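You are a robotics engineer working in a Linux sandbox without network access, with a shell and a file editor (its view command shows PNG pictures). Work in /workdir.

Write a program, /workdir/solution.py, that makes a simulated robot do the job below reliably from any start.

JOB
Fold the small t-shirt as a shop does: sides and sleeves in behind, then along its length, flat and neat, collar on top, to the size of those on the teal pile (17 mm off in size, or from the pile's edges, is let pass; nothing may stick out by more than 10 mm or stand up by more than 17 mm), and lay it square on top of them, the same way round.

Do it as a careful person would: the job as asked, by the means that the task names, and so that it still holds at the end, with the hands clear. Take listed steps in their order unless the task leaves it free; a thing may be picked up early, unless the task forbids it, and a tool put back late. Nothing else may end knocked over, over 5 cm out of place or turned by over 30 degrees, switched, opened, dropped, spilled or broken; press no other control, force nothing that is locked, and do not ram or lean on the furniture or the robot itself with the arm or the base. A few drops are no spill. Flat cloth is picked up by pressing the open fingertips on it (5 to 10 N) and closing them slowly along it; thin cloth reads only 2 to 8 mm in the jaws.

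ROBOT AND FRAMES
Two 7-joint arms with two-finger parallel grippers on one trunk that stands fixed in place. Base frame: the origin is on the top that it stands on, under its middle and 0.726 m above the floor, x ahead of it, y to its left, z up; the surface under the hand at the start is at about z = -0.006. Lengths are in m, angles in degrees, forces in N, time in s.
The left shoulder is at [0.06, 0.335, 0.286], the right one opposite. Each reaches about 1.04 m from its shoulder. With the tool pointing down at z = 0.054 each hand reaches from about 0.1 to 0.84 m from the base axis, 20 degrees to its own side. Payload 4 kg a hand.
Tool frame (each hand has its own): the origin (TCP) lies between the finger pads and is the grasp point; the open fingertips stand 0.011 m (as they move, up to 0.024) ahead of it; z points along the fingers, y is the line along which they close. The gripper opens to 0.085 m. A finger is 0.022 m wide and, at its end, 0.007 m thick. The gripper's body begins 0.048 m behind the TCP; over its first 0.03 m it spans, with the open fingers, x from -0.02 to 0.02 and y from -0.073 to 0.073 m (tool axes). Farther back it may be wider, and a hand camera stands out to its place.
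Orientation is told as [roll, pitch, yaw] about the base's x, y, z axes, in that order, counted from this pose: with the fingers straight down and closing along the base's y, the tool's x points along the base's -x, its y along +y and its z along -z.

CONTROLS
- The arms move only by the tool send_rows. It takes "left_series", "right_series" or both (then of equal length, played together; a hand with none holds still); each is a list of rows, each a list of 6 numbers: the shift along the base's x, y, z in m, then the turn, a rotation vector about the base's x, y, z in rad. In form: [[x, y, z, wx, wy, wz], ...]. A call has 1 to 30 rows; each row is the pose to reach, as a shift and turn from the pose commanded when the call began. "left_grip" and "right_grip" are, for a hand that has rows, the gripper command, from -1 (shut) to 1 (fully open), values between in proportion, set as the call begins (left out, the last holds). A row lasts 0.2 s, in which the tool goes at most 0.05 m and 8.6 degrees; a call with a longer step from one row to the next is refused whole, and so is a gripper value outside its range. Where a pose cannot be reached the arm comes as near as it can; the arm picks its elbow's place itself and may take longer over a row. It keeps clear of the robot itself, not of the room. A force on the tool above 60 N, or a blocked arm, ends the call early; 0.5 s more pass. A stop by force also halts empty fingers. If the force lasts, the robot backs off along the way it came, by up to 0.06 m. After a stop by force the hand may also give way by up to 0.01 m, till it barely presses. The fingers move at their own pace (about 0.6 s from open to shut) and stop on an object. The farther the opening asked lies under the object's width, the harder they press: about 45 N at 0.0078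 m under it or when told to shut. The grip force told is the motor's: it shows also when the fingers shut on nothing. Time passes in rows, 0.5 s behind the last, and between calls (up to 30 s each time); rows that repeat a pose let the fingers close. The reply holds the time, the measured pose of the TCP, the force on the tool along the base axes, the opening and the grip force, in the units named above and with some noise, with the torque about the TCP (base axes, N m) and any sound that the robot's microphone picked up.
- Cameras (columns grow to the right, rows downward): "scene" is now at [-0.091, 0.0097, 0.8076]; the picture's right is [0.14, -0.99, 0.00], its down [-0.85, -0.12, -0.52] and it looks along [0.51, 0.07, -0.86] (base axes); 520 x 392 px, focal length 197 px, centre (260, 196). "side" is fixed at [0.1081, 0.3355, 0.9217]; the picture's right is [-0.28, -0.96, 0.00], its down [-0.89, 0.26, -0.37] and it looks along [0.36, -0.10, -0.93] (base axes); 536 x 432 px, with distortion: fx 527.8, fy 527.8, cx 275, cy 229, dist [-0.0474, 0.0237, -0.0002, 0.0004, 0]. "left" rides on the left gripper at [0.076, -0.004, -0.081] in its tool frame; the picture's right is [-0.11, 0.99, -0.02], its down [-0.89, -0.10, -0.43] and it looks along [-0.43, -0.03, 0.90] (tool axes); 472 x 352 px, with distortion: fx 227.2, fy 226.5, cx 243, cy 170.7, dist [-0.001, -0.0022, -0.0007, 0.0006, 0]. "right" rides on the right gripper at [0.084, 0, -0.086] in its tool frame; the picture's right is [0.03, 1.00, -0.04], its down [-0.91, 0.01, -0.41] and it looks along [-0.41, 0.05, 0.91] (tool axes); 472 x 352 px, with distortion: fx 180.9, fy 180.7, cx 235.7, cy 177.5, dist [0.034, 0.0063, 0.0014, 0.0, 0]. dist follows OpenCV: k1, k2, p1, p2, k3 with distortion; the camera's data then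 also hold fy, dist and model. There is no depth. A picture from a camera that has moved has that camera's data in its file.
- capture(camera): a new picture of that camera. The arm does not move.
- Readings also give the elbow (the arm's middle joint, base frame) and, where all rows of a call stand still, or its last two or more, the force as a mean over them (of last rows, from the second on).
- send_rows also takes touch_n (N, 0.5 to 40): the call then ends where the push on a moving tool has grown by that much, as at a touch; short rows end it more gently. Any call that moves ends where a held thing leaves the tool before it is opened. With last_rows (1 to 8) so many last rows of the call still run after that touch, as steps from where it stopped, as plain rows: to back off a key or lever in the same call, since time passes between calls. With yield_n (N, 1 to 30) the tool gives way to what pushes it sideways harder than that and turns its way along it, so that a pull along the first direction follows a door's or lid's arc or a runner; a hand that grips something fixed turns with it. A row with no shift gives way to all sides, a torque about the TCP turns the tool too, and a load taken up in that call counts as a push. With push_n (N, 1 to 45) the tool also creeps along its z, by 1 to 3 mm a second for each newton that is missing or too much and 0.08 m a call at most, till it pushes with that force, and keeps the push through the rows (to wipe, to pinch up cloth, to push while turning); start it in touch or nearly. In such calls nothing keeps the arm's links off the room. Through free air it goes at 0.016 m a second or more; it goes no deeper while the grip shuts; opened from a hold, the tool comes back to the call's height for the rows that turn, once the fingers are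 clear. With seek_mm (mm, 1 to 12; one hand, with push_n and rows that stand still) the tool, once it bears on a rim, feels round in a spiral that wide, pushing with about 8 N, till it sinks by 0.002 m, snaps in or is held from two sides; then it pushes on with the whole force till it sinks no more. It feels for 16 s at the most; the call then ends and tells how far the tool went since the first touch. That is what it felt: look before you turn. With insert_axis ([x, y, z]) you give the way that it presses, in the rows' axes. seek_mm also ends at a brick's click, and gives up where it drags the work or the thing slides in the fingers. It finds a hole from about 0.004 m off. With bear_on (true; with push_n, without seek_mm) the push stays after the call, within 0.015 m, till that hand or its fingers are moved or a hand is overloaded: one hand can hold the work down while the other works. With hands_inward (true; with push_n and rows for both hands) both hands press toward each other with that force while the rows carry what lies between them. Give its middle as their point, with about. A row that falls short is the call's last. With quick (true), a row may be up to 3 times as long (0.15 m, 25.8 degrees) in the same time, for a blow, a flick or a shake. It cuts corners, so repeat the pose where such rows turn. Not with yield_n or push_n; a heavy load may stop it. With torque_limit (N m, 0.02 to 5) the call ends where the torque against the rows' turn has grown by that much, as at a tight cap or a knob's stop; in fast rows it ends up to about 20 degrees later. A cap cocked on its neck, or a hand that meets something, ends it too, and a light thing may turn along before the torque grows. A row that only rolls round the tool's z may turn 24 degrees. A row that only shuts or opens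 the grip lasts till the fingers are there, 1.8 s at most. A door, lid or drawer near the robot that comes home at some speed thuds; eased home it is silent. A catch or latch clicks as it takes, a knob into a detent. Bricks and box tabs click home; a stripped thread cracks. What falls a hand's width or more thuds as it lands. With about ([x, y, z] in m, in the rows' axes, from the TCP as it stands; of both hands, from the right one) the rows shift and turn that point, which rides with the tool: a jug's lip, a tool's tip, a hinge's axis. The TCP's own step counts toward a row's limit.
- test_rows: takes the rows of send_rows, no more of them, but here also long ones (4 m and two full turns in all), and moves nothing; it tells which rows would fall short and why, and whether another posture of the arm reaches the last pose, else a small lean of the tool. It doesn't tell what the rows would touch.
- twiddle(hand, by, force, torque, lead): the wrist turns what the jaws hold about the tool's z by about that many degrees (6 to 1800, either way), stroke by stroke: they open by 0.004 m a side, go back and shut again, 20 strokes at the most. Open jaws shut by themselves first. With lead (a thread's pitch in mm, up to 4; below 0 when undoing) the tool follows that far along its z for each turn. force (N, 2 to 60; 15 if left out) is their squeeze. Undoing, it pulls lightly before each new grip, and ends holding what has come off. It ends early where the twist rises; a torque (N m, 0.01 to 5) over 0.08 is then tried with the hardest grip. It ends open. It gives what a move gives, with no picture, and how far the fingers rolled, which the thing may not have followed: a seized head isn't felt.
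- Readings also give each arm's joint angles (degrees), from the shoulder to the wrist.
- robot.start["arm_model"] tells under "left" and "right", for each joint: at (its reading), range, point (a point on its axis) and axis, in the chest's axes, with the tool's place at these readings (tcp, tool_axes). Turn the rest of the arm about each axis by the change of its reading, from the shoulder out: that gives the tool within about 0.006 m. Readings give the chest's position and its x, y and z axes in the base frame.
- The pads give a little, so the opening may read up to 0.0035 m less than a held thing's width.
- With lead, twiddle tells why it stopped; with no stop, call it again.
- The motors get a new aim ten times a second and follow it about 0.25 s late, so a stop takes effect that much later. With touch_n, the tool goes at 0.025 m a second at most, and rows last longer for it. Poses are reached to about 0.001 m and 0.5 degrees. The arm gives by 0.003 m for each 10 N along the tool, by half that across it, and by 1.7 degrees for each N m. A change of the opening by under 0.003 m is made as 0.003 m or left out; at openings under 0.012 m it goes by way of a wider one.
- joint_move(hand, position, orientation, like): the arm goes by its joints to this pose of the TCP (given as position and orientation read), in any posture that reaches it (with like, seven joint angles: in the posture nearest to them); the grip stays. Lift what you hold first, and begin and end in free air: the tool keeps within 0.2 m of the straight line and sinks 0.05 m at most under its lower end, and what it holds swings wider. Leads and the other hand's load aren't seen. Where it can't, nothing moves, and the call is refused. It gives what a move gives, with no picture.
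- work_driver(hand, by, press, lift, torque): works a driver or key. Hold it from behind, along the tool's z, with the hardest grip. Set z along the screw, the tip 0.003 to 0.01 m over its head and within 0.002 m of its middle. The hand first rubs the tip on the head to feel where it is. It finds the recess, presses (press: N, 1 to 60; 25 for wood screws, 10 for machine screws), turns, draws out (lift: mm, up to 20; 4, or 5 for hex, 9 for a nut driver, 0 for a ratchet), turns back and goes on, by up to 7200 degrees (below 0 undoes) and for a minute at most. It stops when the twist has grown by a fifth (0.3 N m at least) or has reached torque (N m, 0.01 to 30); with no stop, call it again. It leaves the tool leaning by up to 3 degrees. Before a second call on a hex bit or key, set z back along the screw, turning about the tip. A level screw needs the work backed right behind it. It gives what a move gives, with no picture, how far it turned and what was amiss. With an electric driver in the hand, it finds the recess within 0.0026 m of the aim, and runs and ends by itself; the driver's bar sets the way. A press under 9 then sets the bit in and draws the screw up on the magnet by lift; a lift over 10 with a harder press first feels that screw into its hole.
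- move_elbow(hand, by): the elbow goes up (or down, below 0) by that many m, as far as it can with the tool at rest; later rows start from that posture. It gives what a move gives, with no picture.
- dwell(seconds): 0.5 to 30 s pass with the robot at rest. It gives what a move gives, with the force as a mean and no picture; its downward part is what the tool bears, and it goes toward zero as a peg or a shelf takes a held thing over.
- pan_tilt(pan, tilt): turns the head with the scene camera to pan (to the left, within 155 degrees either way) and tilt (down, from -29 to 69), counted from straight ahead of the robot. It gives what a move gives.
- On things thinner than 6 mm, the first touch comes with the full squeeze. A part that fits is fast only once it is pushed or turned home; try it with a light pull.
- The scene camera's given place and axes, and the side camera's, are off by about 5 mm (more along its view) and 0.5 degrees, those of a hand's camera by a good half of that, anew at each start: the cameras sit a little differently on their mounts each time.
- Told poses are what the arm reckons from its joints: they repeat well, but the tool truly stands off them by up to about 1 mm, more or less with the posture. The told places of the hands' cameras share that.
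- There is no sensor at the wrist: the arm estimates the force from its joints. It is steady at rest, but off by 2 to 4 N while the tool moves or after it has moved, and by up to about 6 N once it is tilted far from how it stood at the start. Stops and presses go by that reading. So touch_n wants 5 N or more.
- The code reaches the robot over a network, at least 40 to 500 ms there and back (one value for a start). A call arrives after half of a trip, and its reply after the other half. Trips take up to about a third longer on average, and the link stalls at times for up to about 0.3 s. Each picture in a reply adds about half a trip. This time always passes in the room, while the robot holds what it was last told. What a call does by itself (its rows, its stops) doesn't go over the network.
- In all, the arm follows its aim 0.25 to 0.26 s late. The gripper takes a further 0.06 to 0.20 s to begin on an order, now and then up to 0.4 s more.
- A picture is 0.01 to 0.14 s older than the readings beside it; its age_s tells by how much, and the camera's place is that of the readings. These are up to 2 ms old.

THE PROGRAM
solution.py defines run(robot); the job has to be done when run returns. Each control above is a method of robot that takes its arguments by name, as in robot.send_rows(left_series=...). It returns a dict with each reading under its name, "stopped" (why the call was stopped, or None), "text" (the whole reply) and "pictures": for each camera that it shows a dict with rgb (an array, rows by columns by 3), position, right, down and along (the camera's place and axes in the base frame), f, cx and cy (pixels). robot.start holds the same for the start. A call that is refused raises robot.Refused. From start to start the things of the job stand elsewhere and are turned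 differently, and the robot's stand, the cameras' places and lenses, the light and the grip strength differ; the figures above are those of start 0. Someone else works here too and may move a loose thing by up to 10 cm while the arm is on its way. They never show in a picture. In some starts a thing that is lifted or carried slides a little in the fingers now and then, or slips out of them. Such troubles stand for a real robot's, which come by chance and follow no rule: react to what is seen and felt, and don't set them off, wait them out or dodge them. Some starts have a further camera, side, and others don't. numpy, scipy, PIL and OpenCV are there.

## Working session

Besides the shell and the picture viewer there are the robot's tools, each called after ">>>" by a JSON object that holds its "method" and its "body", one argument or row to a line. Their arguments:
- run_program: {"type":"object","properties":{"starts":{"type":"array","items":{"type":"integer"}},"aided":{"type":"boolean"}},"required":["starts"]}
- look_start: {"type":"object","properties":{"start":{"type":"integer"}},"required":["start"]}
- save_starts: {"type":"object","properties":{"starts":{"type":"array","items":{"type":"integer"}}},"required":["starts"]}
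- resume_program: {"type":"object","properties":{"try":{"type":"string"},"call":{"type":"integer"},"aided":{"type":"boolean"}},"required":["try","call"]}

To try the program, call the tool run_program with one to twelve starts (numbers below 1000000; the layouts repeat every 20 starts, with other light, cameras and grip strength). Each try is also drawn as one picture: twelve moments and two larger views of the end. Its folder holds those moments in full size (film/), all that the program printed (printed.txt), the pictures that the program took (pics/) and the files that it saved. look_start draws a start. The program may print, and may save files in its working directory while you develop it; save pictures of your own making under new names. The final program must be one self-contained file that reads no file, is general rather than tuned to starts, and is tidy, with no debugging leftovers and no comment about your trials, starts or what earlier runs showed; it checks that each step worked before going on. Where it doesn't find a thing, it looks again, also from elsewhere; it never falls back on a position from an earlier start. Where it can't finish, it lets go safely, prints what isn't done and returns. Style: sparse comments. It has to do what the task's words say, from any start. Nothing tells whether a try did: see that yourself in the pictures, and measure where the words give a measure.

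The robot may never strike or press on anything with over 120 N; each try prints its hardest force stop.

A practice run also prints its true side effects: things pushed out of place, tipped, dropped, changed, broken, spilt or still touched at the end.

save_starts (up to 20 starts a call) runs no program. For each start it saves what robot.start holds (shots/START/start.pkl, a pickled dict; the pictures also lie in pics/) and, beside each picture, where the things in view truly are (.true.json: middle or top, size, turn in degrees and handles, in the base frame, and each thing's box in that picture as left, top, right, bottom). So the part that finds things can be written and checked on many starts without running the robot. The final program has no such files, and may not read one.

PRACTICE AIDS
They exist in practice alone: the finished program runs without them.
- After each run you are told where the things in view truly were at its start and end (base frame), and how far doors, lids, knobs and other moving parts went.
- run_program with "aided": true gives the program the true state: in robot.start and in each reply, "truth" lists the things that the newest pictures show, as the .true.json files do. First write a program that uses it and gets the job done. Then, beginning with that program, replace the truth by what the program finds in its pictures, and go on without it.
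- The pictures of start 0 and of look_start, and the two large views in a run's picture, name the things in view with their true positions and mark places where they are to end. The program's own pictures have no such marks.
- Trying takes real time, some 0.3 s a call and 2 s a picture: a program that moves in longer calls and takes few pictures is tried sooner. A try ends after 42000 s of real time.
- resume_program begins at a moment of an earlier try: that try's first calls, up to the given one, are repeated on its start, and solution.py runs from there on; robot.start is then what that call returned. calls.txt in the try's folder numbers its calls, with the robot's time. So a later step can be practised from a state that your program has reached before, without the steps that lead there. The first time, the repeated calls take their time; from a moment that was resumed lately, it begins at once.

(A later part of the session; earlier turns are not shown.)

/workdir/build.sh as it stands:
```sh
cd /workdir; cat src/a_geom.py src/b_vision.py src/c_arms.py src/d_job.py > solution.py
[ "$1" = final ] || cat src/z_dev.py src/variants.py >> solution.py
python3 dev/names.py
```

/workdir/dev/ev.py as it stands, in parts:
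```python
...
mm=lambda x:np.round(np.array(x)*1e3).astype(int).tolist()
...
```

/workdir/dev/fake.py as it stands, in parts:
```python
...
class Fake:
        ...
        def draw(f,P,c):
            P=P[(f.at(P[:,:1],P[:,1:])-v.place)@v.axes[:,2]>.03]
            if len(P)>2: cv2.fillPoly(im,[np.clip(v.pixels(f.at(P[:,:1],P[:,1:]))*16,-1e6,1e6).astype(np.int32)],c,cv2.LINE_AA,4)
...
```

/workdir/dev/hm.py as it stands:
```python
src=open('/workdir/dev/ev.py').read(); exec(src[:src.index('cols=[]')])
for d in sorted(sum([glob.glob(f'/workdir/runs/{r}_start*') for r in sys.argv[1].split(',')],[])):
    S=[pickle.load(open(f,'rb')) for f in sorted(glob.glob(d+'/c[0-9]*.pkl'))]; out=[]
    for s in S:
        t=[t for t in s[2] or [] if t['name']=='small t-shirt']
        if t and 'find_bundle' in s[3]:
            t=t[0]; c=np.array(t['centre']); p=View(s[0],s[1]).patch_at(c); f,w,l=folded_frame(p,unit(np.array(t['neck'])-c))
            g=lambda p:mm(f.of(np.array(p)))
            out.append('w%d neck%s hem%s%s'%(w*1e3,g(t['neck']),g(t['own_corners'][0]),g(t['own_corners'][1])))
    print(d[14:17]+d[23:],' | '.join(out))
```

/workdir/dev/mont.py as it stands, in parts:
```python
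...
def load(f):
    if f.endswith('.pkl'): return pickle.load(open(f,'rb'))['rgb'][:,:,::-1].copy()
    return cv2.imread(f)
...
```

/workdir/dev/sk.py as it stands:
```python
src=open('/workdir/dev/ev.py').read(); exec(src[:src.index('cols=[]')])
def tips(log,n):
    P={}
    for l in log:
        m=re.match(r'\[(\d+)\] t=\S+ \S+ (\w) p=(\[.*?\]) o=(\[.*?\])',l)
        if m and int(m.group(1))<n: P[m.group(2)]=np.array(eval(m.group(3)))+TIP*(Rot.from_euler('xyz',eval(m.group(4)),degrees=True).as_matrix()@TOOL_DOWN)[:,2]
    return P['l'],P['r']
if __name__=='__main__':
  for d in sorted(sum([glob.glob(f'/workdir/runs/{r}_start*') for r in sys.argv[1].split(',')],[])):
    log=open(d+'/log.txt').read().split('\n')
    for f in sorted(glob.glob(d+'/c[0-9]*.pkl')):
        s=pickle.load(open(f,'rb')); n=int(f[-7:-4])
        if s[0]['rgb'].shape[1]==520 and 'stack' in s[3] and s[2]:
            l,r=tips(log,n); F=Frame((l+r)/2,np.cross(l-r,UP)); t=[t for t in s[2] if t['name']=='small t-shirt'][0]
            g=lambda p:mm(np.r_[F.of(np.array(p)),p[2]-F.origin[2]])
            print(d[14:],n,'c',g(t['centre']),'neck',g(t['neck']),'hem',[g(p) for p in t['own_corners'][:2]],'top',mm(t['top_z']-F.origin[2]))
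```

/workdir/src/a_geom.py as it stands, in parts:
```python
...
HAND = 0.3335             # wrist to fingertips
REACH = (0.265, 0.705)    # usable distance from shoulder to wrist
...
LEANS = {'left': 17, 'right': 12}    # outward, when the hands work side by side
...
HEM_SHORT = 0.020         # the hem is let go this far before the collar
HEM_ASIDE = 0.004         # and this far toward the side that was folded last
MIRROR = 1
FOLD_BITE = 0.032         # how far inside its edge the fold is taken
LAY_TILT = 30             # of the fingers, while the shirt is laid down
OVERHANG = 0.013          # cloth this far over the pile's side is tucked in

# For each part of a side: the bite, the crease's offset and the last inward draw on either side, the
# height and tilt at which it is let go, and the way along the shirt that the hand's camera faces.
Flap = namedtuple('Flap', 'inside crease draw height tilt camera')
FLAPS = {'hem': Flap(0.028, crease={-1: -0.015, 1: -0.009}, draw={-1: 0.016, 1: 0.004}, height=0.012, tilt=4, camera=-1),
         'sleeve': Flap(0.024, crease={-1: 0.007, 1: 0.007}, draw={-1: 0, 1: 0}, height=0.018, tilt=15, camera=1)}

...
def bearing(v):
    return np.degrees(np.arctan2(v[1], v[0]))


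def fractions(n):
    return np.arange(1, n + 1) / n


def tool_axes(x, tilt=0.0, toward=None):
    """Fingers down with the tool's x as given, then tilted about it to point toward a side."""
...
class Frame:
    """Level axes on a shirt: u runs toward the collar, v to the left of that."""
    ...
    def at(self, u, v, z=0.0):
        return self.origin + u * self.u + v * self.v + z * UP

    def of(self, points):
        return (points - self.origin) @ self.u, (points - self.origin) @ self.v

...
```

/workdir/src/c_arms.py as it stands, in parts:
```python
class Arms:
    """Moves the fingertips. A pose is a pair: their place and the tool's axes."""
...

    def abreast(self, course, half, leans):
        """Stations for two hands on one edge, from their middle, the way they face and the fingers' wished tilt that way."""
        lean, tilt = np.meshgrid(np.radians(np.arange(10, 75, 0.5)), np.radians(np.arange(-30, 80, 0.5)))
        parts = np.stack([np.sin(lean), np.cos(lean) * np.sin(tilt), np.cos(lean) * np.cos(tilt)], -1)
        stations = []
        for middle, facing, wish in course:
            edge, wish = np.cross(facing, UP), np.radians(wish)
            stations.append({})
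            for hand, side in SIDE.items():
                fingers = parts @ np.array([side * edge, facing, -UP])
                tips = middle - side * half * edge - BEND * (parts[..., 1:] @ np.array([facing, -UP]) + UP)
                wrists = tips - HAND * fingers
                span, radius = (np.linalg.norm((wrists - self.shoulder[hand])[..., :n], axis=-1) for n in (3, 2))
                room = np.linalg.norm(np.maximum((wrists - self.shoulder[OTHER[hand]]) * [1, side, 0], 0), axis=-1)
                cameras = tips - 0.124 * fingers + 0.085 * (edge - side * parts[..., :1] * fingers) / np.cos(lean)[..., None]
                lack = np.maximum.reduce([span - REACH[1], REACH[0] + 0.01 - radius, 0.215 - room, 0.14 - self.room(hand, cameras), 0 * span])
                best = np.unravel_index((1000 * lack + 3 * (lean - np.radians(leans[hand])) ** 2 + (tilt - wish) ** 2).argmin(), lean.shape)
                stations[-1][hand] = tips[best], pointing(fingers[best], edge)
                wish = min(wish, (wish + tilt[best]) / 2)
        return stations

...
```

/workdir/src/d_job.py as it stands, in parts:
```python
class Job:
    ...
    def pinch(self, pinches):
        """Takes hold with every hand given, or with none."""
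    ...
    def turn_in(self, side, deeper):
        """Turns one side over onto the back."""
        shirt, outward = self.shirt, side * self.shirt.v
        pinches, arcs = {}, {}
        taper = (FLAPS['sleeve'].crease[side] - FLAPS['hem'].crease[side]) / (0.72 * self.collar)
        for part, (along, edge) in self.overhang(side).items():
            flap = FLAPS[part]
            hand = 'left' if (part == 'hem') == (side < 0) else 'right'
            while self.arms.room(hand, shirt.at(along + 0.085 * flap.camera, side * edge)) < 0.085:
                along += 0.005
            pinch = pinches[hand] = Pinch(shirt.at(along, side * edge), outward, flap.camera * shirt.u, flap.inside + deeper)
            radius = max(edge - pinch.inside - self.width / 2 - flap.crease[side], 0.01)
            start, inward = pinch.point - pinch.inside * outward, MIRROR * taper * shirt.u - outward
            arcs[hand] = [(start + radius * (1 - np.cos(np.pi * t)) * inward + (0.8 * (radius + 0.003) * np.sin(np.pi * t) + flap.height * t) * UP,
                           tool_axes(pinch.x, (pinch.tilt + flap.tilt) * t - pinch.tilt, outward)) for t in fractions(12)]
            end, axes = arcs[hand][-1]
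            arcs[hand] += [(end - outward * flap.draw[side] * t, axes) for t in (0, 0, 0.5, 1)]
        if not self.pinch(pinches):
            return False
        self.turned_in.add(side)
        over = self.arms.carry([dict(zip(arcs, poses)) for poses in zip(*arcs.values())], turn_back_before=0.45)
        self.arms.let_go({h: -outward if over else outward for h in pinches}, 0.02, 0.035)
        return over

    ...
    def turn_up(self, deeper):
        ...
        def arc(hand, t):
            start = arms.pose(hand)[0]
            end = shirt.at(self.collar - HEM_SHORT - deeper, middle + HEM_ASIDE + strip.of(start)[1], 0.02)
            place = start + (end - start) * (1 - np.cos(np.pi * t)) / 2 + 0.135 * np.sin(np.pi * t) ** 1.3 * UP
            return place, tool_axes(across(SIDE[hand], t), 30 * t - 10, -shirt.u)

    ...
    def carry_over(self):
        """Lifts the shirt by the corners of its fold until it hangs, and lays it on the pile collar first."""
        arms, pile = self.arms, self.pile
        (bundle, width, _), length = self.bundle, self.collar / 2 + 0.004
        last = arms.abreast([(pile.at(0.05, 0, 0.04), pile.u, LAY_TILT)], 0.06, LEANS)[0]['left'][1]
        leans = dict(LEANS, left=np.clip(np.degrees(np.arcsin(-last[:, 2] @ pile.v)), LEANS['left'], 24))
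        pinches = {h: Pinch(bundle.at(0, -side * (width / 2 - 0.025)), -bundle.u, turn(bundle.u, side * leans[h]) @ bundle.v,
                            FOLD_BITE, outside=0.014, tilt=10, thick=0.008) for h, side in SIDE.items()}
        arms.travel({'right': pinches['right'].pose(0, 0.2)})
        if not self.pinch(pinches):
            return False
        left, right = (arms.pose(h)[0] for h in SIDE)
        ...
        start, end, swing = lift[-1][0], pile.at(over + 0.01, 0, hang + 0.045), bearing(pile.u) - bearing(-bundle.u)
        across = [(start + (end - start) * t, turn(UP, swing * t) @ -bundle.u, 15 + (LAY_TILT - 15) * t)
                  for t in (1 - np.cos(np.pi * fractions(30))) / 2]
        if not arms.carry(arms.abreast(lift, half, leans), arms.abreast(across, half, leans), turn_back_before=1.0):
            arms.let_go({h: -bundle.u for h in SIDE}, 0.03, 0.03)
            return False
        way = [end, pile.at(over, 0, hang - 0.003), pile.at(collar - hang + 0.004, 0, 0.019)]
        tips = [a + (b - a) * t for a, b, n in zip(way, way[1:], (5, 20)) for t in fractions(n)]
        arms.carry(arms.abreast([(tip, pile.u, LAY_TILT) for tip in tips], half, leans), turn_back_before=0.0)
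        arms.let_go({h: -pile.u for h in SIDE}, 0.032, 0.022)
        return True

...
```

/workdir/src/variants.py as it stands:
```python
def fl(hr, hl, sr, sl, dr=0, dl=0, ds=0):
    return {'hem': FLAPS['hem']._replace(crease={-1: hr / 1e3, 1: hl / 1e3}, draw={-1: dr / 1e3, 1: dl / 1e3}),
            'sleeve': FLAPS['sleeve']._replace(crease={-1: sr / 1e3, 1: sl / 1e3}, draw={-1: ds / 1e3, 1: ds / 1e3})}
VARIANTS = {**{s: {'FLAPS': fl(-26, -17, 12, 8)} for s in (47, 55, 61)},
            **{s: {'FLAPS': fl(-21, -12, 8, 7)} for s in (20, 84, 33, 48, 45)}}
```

```bash
cd /workdir && python3 dev/ev.py 025; python3 dev/sk.py 025 | cut -c1-120; python3 dev/hm.py 025
```

```text
== 20 {'FLAPS': {'hem': Fl T 236 pinches 5
   pile [179, 218, 27] bundle [175, 209] tops [26, 32] over f/c/l/r [-2, 16, 13, 1] duck [96, 13] H50/98 [25, 32]
   true c [109, 6] corners [[9, 87], [8, -73], [206, 107], [211, -89]] neck [221, 18] hem [[205, 28], [204, -20]] top/mean [30, 15] pile c [[109, 0]]
== 33 {'FLAPS': {'hem': Fl T 231 pinches 5
   pile [179, 218, 28] bundle [175, 215] tops [24, 33] over f/c/l/r [3, 5, 8, 0] duck [84, 10] H50/98 [27, 33]
   true c [100, 3] corners [[4, 84], [6, -78], [197, 101], [202, -81]] neck [209, 11] hem [[205, 19], [201, -38]] top/mean [34, 14] pile c [[106, 0]]
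== 45 {'FLAPS': {'hem': Fl T 253 pinches 5
   pile [179, 218, 25] bundle [173, 215] tops [25, 34] over f/c/l/r [11, 6, 22, -5] duck [82, 22] H50/98 [22, 30]
   true c [97, 16] corners [[-6, 89], [5, -70], [182, 117], [206, -67]] neck [207, 34] hem [[202, 57], [194, -13]] top/mean [30, 14] pile c [[108, 1]]
== 47 {'FLAPS': {'hem': Fl T 257 pinches 5
   pile [180, 219, 27] bundle [177, 216] tops [26, 39] over f/c/l/r [0, 9, 2, 9] duck [91, 7] H50/98 [25, 37]
   true c [106, 2] corners [[12, 85], [6, -71], [210, 95], [197, -99]] neck [213, -3] hem [[206, 18], [197, -20]] top/mean [34, 15] pile c [[105, 2]]
== 48 {'FLAPS': {'hem': Fl T 210 pinches 5
   pile [180, 219, 30] bundle [176, 214] tops [25, 35] over f/c/l/r [3, 9, 11, 3] duck [86, 8] H50/98 [28, 34]
   true c [104, 2] corners [[7, 82], [5, -78], [204, 98], [203, -91]] neck [213, 8] hem [[206, 27], [208, -28]] top/mean [29, 13] pile c [[108, 0]]
== 55 {'FLAPS': {'hem': Fl T 236 pinches 5
   pile [178, 217, 29] bundle [177, 214] tops [24, 34] over f/c/l/r [14, 5, 13, 1] duck [86, 8] H50/98 [27, 38]
   true c [96, 4] corners [[2, 84], [5, -77], [193, 107], [201, -91]] neck [210, 10] hem [[178, 8], [197, -19]] top/mean [34, 14] pile c [[108, 1]]
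== 61 {'FLAPS': {'hem': Fl T 232 pinches 5
   pile [179, 218, 29] bundle [178, 214] tops [28, 42] over f/c/l/r [10, 8, 11, 7] duck [86, 4] H50/98 [27, 32]
   true c [98, 2] corners [[2, 80], [-1, -78], [197, 104], [203, -97]] neck [213, 4] hem [[187, 24], [189, -23]] top/mean [32, 13] pile c [[105, 1]]
== 84 {'FLAPS': {'hem': Fl T 234 pinches 5
   pile [179, 219, 31] bundle [173, 208] tops [23, 36] over f/c/l/r [8, 2, 11, 1] duck [89, 13] H50/98 [28, 38]
   true c [100, 4] corners [[2, 72], [1, -74], [204, 100], [189, -88]] neck [210, 10] hem [[200, 31], [182, -28]] top/mean [32, 13] pile c [[108, 0]]
025_start20 82 c [2, 4, -83] neck [19, 9, -196] hem [[2, 25, -189], [4, -14, -183]] top 24
025_start20 84 c [3, 3, -84] neck [21, 9, -195] hem [[-2, 25, -192], [5, -19, -185]] top 22
025_start33 84 c [-3, 0, -81] neck [5, 7, -189] hem [[-18, 11, -192], [-9, -41, -189]] top 23
025_start33 86 c [2, 0, -82] neck [18, 6, -189] hem [[-5, 14, -196], [0, -42, -192]] top 20
025_start45 82 c [2, 4, -79] neck [16, 14, -187] hem [[3, 29, -193], [-1, -24, -188]] top 23
025_start45 84 c [-5, 7, -82] neck [6, 12, -192] hem [[-12, 39, -196], [-9, -23, -190]] top 22
025_start47 85 c [-2, -1, -83] neck [14, -9, -190] hem [[-16, 7, -196], [0, -21, -186]] top 23
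025_start47 87 c [3, 0, -84] neck [28, -6, -189] hem [[-6, 12, -199], [10, -22, -188]] top 20
025_start48 84 c [1, 1, -82] neck [18, 1, -192] hem [[-4, 19, -191], [-2, -22, -191]] top 22
025_start48 86 c [7, 0, -83] neck [24, -1, -190] hem [[4, 20, -194], [2, -26, -192]] top 19
025_start55 81 c [-3, 1, -80] neck [7, 1, -192] hem [[-17, -8, -176], [-7, -20, -186]] top 24
025_start55 83 c [-2, 1, -81] neck [14, -2, -193] hem [[-17, -3, -180], [-7, -23, -188]] top 23
025_start61 81 c [-3, 1, -81] neck [15, -3, -194] hem [[-13, 10, -184], [-4, -19, -177]] top 26
025_start61 83 c [3, 0, -82] neck [21, -1, -192] hem [[-2, 11, -187], [4, -19, -178]] top 24
025_start84 83 c [-1, -1, -79] neck [11, -1, -190] hem [[-9, 17, -193], [-2, -25, -181]] top 26
025_start84 85 c [5, 1, -81] neck [26, 3, -190] hem [[4, 27, -197], [3, -24, -183]] top 23
02520 w175 neck[209, -3] hem[219, 2][209, 31] | w172 neck[194, -7] hem[199, -5][189, 28]
02533 w174 neck[209, -1] hem[222, 8][215, 30] | w173 neck[195, -8] hem[204, 3][201, 21]
02545 w174 neck[209, -2] hem[219, 3][212, 23] | w172 neck[197, -5] hem[203, 0][197, 20]
02547 w174 neck[209, 2] hem[209, 22][200, 23] | w174 neck[192, -2] hem[196, 17][185, 19]
02548 w175 neck[212, -1] hem[218, 10][219, 4] | w175 neck[198, -6] hem[202, 4][201, -2]
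02555 w176 neck[214, -1] hem[208, 29][214, 4] | w175 neck[198, -3] hem[191, 24][196, 1]
02561 w176 neck[213, 1] hem[209, 19][203, 49] | w175 neck[202, -3] hem[190, 18][184, 44]
02584 w175 neck[213, -6] hem[212, 13][203, 39] | w172 neck[193, -9] hem[189, 10][183, 36]
```

View /workdir/a.png

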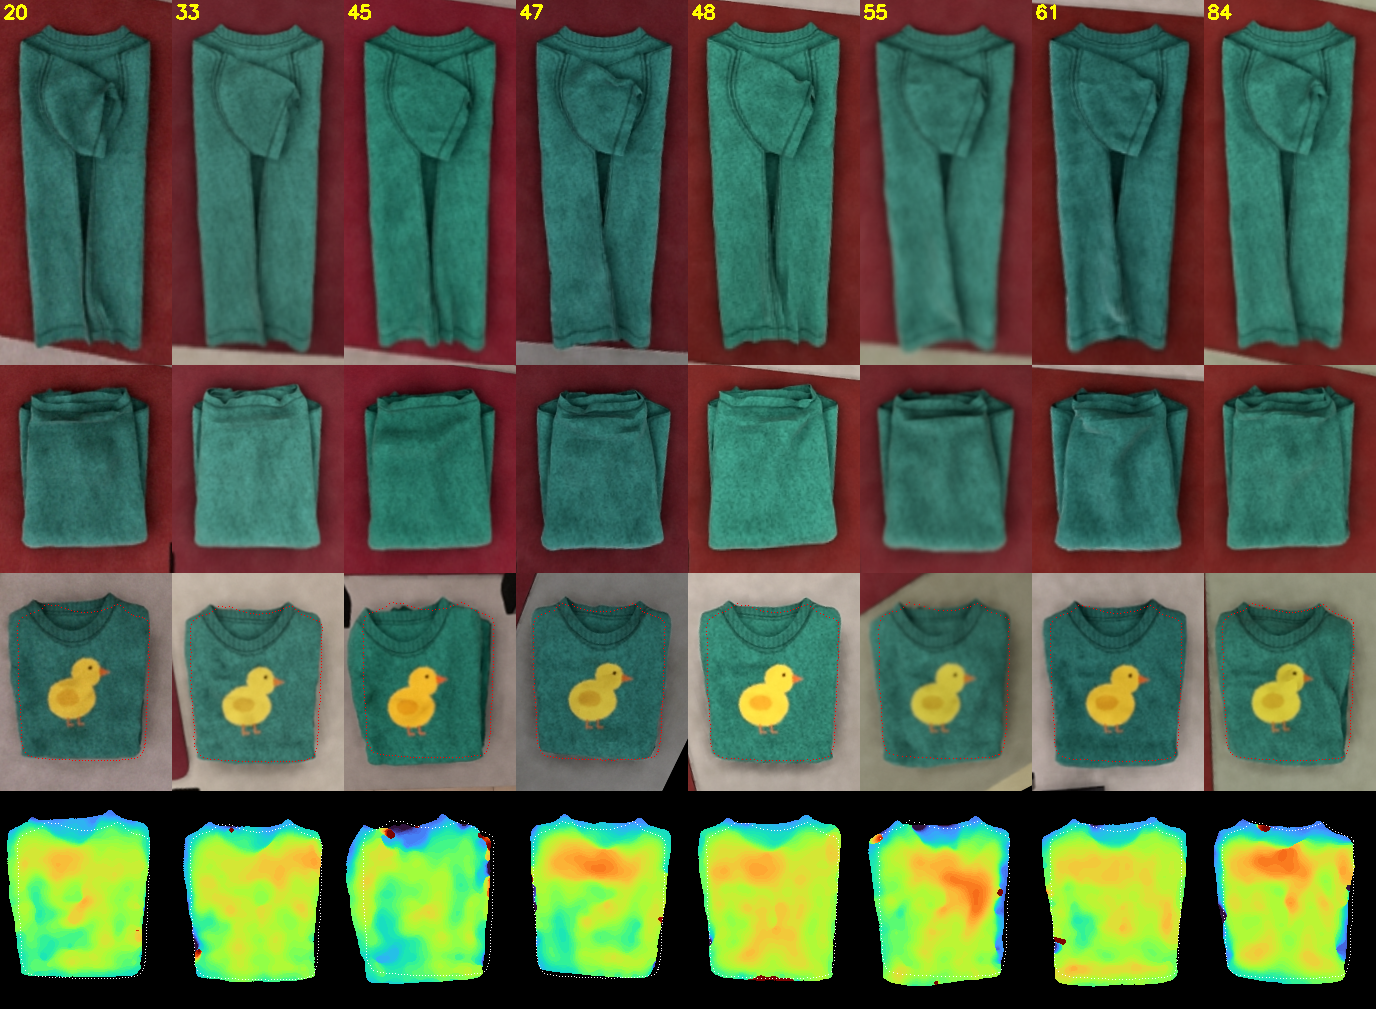

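```bash
cd /workdir && python3 dev/sv.py 025 | sed 's/ .*|/ |/' | cut -c1-120; cat > dev/lp.py <<'E'
import sys,pickle,glob,re
exec(''.join(open('/workdir/src/'+f).read() for f in('a_geom.py','b_vision.py','c_arms.py')))
class R: pass
for d in sorted(sum([glob.glob(f'/workdir/runs/{r}*') for r in sys.argv[1].split(',')],[])):
    J=pickle.load(open(d+'/job.pk','rb')); R.start=pickle.load(open(d+'/start.pk','rb')); arms=Arms(R); pile=Frame(*J['pile'][1:])
    last = arms.abreast([(pile.at(0.05, 0, 0.04), pile.u, LAY_TILT)], 0.06, LEANS)[0]['left'][1]
    leans = dict(LEANS, left=np.clip(np.degrees(np.arcsin(-last[:, 2] @ pile.v)), LEANS['left'], 24))
    half=.063; length=J['collar']/2+.004; hang=length-FOLD_BITE+.005; collar=(J['length']+length)/2+.003; over=collar+.005
    while np.linalg.norm(pile.at(over + 0.01, half, hang) - arms.shoulder['left']) > REACH[1] + HAND - 0.004 and over > collar - 0.06: over -= 0.002
    a,b=pile.at(over, 0, hang - 0.003), pile.at(collar - hang + 0.004, 0, 0.019)
    st=arms.abreast([(a+(b-a)*t,pile.u,LAY_TILT) for t in (0,.33,.67,1)],half,leans)
    f=lambda z:'%d/%d'%(abs(np.degrees(np.arcsin(z@pile.v))),np.degrees(np.arctan2(z@pile.u,-z[2])))
    print(d[14:17]+d[23:],pile.at(.11,0)[:2].round(2),round(bearing(pile.u)),'short',round((collar+.005-over)*1e3),'lean',round(leans['left']),'L',*[f(s['left'][1][:,2]) for s in st],'R',*[f(s['right'][1][:,2]) for s in st])
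E
python3 dev/lp.py 025,022_start4,022_start3,020_start3,019_start2
```

```text
02520 | R [80, 84, 90] L [72, 85, 92] top20 slR[352, 57] top25 slR[353, 46]
02533 | R [78, 83, 89] L [72, 84, 91] top21 slR[358, 51] top23 slR[357, 44]
02545 | R [79, 83, 91] L [71, 84, 92] top21 slR[353, 51] top25 slR[353, 44]
02547 | R [70, 82, 96] L [69, 83, 91] top25 slR[364, 40] top25 slR[365, 33]
02548 | R [76, 83, 90] L [72, 85, 94] top20 slR[358, 55] top24 slR[357, 53]
02555 | R [72, 82, 92] L [68, 86, 98] top21 slR[364, 50] top23 slR[364, 51]
02561 | R [71, 82, 96] L [69, 84, 96] top22 slR[365, 48] top27 slR[365, 47]
02584 | R [74, 82, 86] L [74, 87, 97] top19 slR[363, 53] top22 slR[363, 49]
01921 [ 0.28 -0.42] -4 short 0 lean 24 L 24/30 26/23 31/15 31/2 R 12/28 15/19 17/11 20/3
01925 [ 0.39 -0.43] 86 short 0 lean 17 L 12/-3 11/-11 10/-20 10/-29 R 12/13 12/9 12/5 12/0
01927 [ 0.41 -0.47] 27 short 0 lean 23 L 26/29 24/19 23/6 22/-5 R 12/29 12/24 12/18 12/12
01928 [ 0.49 -0.42] -15 short 0 lean 17 L 20/40 17/29 17/29 17/29 R 12/30 12/30 12/29 14/18
02033 [ 0.32 -0.41] -11 short 0 lean 24 L 24/29 24/29 25/26 27/17 R 12/29 15/19 18/10 19/0
02036 [ 0.5  -0.45] -62 short 2 lean 17 L 10/75 13/53 16/38 17/30 R 12/30 12/30 10/21 10/9
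02038 [ 0.29 -0.47] 3 short 0 lean 19 L 20/23 21/11 21/-1 19/-14 R 12/26 12/20 12/14 12/8
02230 [ 0.48 -0.55] -26 short 20 lean 17 L 24/69 21/51 19/37 17/30 R 12/29 12/29 12/29 12/27
02231 [ 0.43 -0.34] -1 short 0 lean 17 L 17/29 17/29 17/29 18/28 R 12/29 12/29 13/20 17/11
02234 [ 0.52 -0.29] 11 short 0 lean 17 L 17/30 17/30 17/30 17/30 R 12/30 12/30 12/30 12/29
02243 [ 0.48 -0.46] 30 short 0 lean 24 L 29/33 28/30 28/18 27/5 R 12/29 12/29 12/24 12/17
02245 [ 0.39 -0.43] 86 short 0 lean 17 L 12/-3 11/-11 10/-20 10/-30 R 12/13 12/9 12/5 12/0
02246 [ 0.32 -0.52] -3 short 0 lean 23 L 26/33 25/19 24/6 26/-5 R 12/29 12/24 12/18 12/12
02520 [ 0.4  -0.35] 14 short 0 lean 19 L 19/29 19/29 21/19 24/9 R 12/29 12/29 12/24 13/18
02533 [ 0.32 -0.41] -11 short 0 lean 24 L 23/29 23/29 25/25 28/18 R 12/29 15/20 19/12 20/0
02545 [ 0.39 -0.43] 86 short 0 lean 17 L 12/-3 11/-11 10/-20 10/-30 R 12/13 12/9 12/5 12/0
02547 [ 0.41 -0.48] 27 short 0 lean 23 L 26/29 25/19 23/7 22/-4 R 12/30 12/24 12/18 12/12
02548 [ 0.49 -0.42] -15 short 0 lean 17 L 20/41 17/30 17/30 17/30 R 12/30 12/30 12/29 13/18
02555 [ 0.51 -0.4 ] 62 short 0 lean 24 L 28/23 31/17 31/6 31/-5 R 12/26 12/23 12/17 12/12
02561 [ 0.28 -0.42] -5 short 0 lean 24 L 24/29 26/23 31/16 30/2 R 13/29 14/18 18/12 19/1
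02584 [ 0.4  -0.41] -7 short 0 lean 19 L 18/30 18/30 18/29 22/21 R 12/29 12/29 14/22 16/12
```

```bash
cd /workdir && grep "carry_over/carry\|carry_over/let" runs/025_start45/log.txt | cut -c1-200; ls runs/025_start45/film; cat dev/ti.py
```

```text
[81] t=161.4 stack/carry_over/carry/trace l p=[0.4247, 0.1557, 0.3032] o=[-15.5, 16.2, 76.4] F=[2.5, 1.6, -0.5] w=0.0076 g=22.0 q=[-53, 27, -92, 107, 22, 54, 57] 
[81] t=161.4 stack/carry_over/carry/trace r p=[0.4032, 0.0227, 0.3039] o=[-15.2, -11.2, 84.0] F=[-0.4, 1.0, -1.8] w=0.0059 g=25.3 q=[28, 16, -28, 94, 18, 56, -160] 
[82] SNAP scene stack/carry_over/carry/trace [0.422, 0.091, 0.202] 0.304
[83] t=168.4 stack/carry_over/carry/trace l p=[0.3357, -0.2954, 0.2937] o=[5.3, 13.8, 176.7] F=[0.6, 2.1, 0.9] w=0.0073 g=20.4 q=[62, 51, -33, 36, 38, 89, -76] 
[83] t=168.4 stack/carry_over/carry/trace r p=[0.4659, -0.3156, 0.2935] o=[-12.6, -11.6, 178.4] F=[-1.8, 1.4, 0.2] w=0.0056 g=24.5 q=[-28, 26, -32, 82, 0, 86, -6] 
[84] SNAP scene stack/carry_over/carry/trace [0.394, -0.308, 0.189] 0.293
[85] t=174.3 stack/carry_over/carry/trace l p=[0.3215, -0.4919, 0.0664] o=[30.4, 9.5, -178.6] F=[1.0, 4.5, 1.5] w=0.0073 g=20.0 q=[64, 74, -33, 34, 40, 45, -85] 
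[85] t=174.3 stack/carry_over/carry/trace r p=[0.4509, -0.5177, 0.0693] o=[-0.4, -12.1, 175.7] F=[-1.0, 1.1, 1.3] w=0.0056 g=24.9 q=[-35, 44, -20, 94, 19, 57, 3] 
[86] t=175.3 stack/carry_over/let_go/grip l p=[0.3207, -0.4918, 0.065] o=[30.3, 9.5, -178.6] F=[2.5, 2.4, 1.4] w=0.0319 g=0.0 q=[64, 75, -33, 35, 40, 45, -85] 
[86] t=175.3 stack/carry_over/let_go/grip r p=[0.4507, -0.5178, 0.0693] o=[-0.4, -12.1, 175.7] F=[-0.2, 1.1, -0.1] w=0.0316 g=0.1 q=[-35, 44, -19, 94, 19, 57, 3] 
[87] t=177.0 stack/carry_over/let_go/stroke/trace l p=[0.3187, -0.5109, 0.1434] o=[36.4, 10.1, -178.1] F=[2.5, 2.0, -1.6] w=0.0325 g=0.1 q=[64, 69, -33, 36, 39, 43, -85] 
[87] t=177.0 stack/carry_over/let_go/stroke/trace r p=[0.4488, -0.5401, 0.1499] o=[-0.4, -12.0, 175.7] F=[-2.3, -0.4, -1.6] w=0.0316 g=0.1 q=[-39, 37, -22, 88, 17, 69, 8] 
00_0s.png
01_20s.png
02_40s.png
03_53s.png
04_77s.png
05_96s.png
06_115s.png
07_144s.png
08_161s.png
09_181s.png
10_218s.png
11_254s.png
src=open('/workdir/dev/ev.py').read(); exec(src[:src.index('cols=[]')])
rows=[]
for r in sys.argv[1:]:
    d='/workdir/runs/'+r; J=pickle.load(open(d+'/job.pk','rb')); pile=Frame(*J['pile'][1:]); S=[pickle.load(open(f,'rb')) for f in sorted(glob.glob(d+'/c[0-9]*.pkl'))]
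    for s in [s for s in S if 'inspect' in s[3]]:
        v=View(s[0],s[1]); u,w=pile.of(v.patch_at(pile.at(.1,0,FOLDED)).edge); t=[t for t in s[2] or [] if t['name']=='small t-shirt']
        print(r,mm([u.min(),u.max(),w.min(),w.max()]),*[mm(np.array(pile.of(np.array(x['corners']+x['own_corners'][:2]))).T) for x in t]); im=warp(v,grid(pile,(-.045,.26),FOLDED,.13)[0]); im[::4,[int((.13-.09)/RES),int((.13+.09)/RES)]]=(255,0,0); rows.append(im)
cv2.imwrite('/workdir/b.png',np.hstack(rows)[:,:,::-1])
```

```bash
cd /workdir && cat > dev/bi.py <<'E'
src=open('/workdir/dev/ev.py').read(); exec(src[:src.index('cols=[]')])
for d in sorted(sum([glob.glob(f'/workdir/runs/{r}*') for r in sys.argv[1].split(',')],[]),key=lambda x:int(x.split('start')[1])%20):
    J=pickle.load(open(d+'/job.pk','rb')); S=[pickle.load(open(f,'rb')) for f in sorted(glob.glob(d+'/c[0-9]*.pkl'))]; I=[s for s in S if 'inspect' in s[3]]
    if not I: continue
    pile=Frame(*J['pile'][1:]); out=[]
    for s in (I[0],I[-1]):
        t=[t for t in s[2] if t['name']=='small t-shirt'][0]; C=np.array(pile.of(np.array(t['corners']))).T; C=C[np.argsort((C[:,0]>.1)*2+(C[:,1]<0))]
        out.append('fold u%d du%d v%d collar u%d du%d v%d neck %d'%tuple(mm([C[:2,0].mean(),C[0,0]-C[1,0],C[:2,1].mean(),C[2:,0].mean(),C[2,0]-C[3,0],C[2:,1].mean(),pile.of(np.array(t['neck']))[1]])))
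    print(int(d[23:])%20,d[14:17]+'/'+d[23:],out[0],'|',out[1][out[1].index('collar')+7:])
E
python3 dev/bi.py 019,020,022,025
```

```text
0 022/20 fold u8 du-2 v3 collar u203 du2 v-6 neck -2 | u202 du12 v-10 neck -7
0 025/20 fold u13 du3 v8 collar u213 du-10 v12 neck 20 | u208 du-4 v9 neck 18
1 020/41 fold u3 du9 v3 collar u201 du-5 v8 neck 0 | u200 du-4 v9 neck 3
1 025/61 fold u4 du4 v0 collar u201 du-4 v3 neck 2 | u200 du-6 v4 neck 4
2 020/22 fold u12 du4 v3 collar u203 du-8 v2 neck -6 | u202 du-9 v4 neck -4
3 022/43 fold u5 du2 v2 collar u195 du19 v2 neck 31 | u196 du21 v2 neck 30
4 019/84 fold u7 du-5 v-1 collar u188 du-5 v6 neck 13 | u190 du0 v4 neck 14
4 025/84 fold u8 du8 v2 collar u198 du26 v-1 neck 8 | u196 du15 v6 neck 10
5 019/25 fold u7 du2 v4 collar u199 du5 v10 neck 2 | u201 du6 v6 neck 2
5 020/45 fold u6 du-6 v4 collar u200 du2 v15 neck 24 | u197 du-4 v15 neck 21
5 022/65 fold u1 du1 v4 collar u196 du-11 v20 neck 24 | u199 du-3 v13 neck 23
5 022/45 fold u8 du-6 v3 collar u201 du-13 v10 neck 16 | u199 du-3 v4 neck 13
5 025/45 fold u8 du-5 v7 collar u197 du-23 v27 neck 34 | u194 du-24 v25 neck 34
6 022/46 fold u7 du-3 v1 collar u212 du7 v5 neck 11 | u208 du-1 v8 neck 10
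7 019/27 fold u9 du10 v1 collar u206 du16 v-12 neck -12 | u201 du19 v-12 neck -10
7 025/47 fold u12 du9 v7 collar u207 du4 v0 neck -2 | u203 du13 v-2 neck -3
8 019/28 fold u14 du9 v1 collar u216 du9 v-7 neck -16 | u212 du-1 v-2 neck -12
8 020/48 fold u11 du5 v2 collar u210 du7 v-4 neck 6 | u209 du7 v-3 neck 7
8 025/48 fold u9 du-1 v2 collar u204 du2 v4 neck 6 | u204 du1 v3 neck 8
9 022/29 fold u11 du5 v1 collar u200 du8 v-3 neck -5 | u198 du9 v-3 neck -4
10 022/30 fold u11 du1 v0 collar u215 du11 v-4 neck -3 | u211 du6 v-1 neck -3
11 022/31 fold u11 du4 v7 collar u218 du2 v2 neck 3 | u215 du7 v-1 neck 4
12 019/32 fold u7 du6 v-2 collar u202 du7 v2 neck -3 | u201 du6 v3 neck -2
13 020/33 fold u8 du2 v3 collar u203 du18 v-12 neck -7 | u202 du16 v-11 neck -6
13 025/33 fold u10 du-1 v3 collar u200 du-7 v10 neck 11 | u199 du-5 v10 neck 11
14 022/34 fold u7 du10 v5 collar u204 du4 v1 neck 5 | u203 du4 v2 neck 7
15 025/55 fold u8 du-1 v4 collar u197 du-9 v9 neck 9 | u197 du-8 v8 neck 10
16 020/36 fold u7 du4 v6 collar u199 du4 v0 neck 15 | u199 du3 v2 neck 16
18 020/38 fold u4 du1 v-5 collar u204 du-11 v7 neck 11 | u203 du-11 v8 neck 14
19 019/39 fold u11 du7 v2 collar u212 du6 v-6 neck -11 | u207 du1 v0 neck -10
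```

```bash
cd /workdir && python3 - <<'E'
def sub(p,*pairs):
    s=open(p).read()
    for a,b in pairs:
        assert a in s,a
        s=s.replace(a,b)
    open(p,'w').write(s)
sub('src/a_geom.py',("HEM_ASIDE = 0.004         # and this far toward the side that was folded last\nMIRROR = 1\n",""),
 ("OVERHANG =","LAY_ASIDE = -0.003        # the hands' offset from the pile's middle line\nLAY_SLACK = 0.017         # fingers that point backward take up this much more of lying cloth\nOVERHANG ="),
 ("""# For each part of a side: the bite, the crease's offset and the last inward draw on either side, the
# height and tilt at which it is let go, and the way along the shirt that the hand's camera faces.
Flap = namedtuple('Flap', 'inside crease draw height tilt camera')
FLAPS = {'hem': Flap(0.028, crease={-1: -0.015, 1: -0.009}, draw={-1: 0.016, 1: 0.004}, height=0.012, tilt=4, camera=-1),
         'sleeve': Flap(0.024, crease={-1: 0.007, 1: 0.007}, draw={-1: 0, 1: 0}, height=0.018, tilt=15, camera=1)}""",
"""# For each part of a side: the bite, the crease's offset on either side, the height and tilt at which it
# is let go, and the way along the shirt that the hand's camera faces. The creases taper to hide the hem.
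Flap = namedtuple('Flap', 'inside crease height tilt camera')
FLAPS = {'hem': Flap(inside=0.028, crease={-1: -0.021, 1: -0.010}, height=0.012, tilt=4, camera=-1),
         'sleeve': Flap(inside=0.024, crease={-1: 0.008, 1: 0.006}, height=0.018, tilt=15, camera=1)}"""))
sub('src/d_job.py',("MIRROR * taper","taper"),(" + HEM_ASIDE",""),
 ("""            end, axes = arcs[hand][-1]
            arcs[hand] += [(end - outward * flap.draw[side] * t, axes) for t in (0, 0, 0.5, 1)]
""",""),
 ("tool_axes(pinch.x, (pinch.tilt + flap.tilt) * t - pinch.tilt, outward)) for t in fractions(12)]","tool_axes(pinch.x, (pinch.tilt + flap.tilt) * t - pinch.tilt, outward)) for t in np.r_[fractions(12), np.ones(4)]]"),
 ("        arms, pile = self.arms, self.pile\n        (bundle","        arms, pile = self.arms, Frame(self.pile.at(0, LAY_ASIDE), self.pile.u)\n        (bundle"),
 ("for tip in tips], half, leans), turn_back","for tip in tips], half, leans, LAY_SLACK), turn_back"))
sub('src/c_arms.py',("def abreast(self, course, half, leans):","def abreast(self, course, half, leans, slack=0.0):"),
 ("                wrists = tips - HAND * fingers\n","                tips += slack * np.maximum(0.34 - parts[..., 1:2], 0) * facing\n                wrists = tips - HAND * fingers\n"))
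E
echo 'VARIANTS = {}' > src/variants.py; sh build.sh && sh dev/all.sh 21 23 25 26 35 36 38 30 | cut -c1-150
```

```text
undefined set() unused {'__getattr__', 'sys'}
21 232 5 [-1, 0] [-8, 0] 25 []
23 226 5 [-1, 1] [-6, -3] 25 []
25 242 5 [-1, 0] [-1, -8] 27 ["88 stack/carry_over/carry ['fore-upper -17']", "90 stack/carry_over/carry ['fore-upper -17']"]
26 234 5 [-1, 0] [-7, 0] 25 []
30 224 5 [-1, 0] [-6, 4] 25 ["22 fold_sides/turn_in/pinch ['fore-upper 7']", "30 fold_sides/turn_in/let_go/stroke ['fore-upper 5']"]
35 233 5 [-2, 0] [-4, -8] 25 []
36 223 5 [-1, 0] [-3, 6] 25 []
38 232 5 [-1, 0] [-8, -1] 25 []
```

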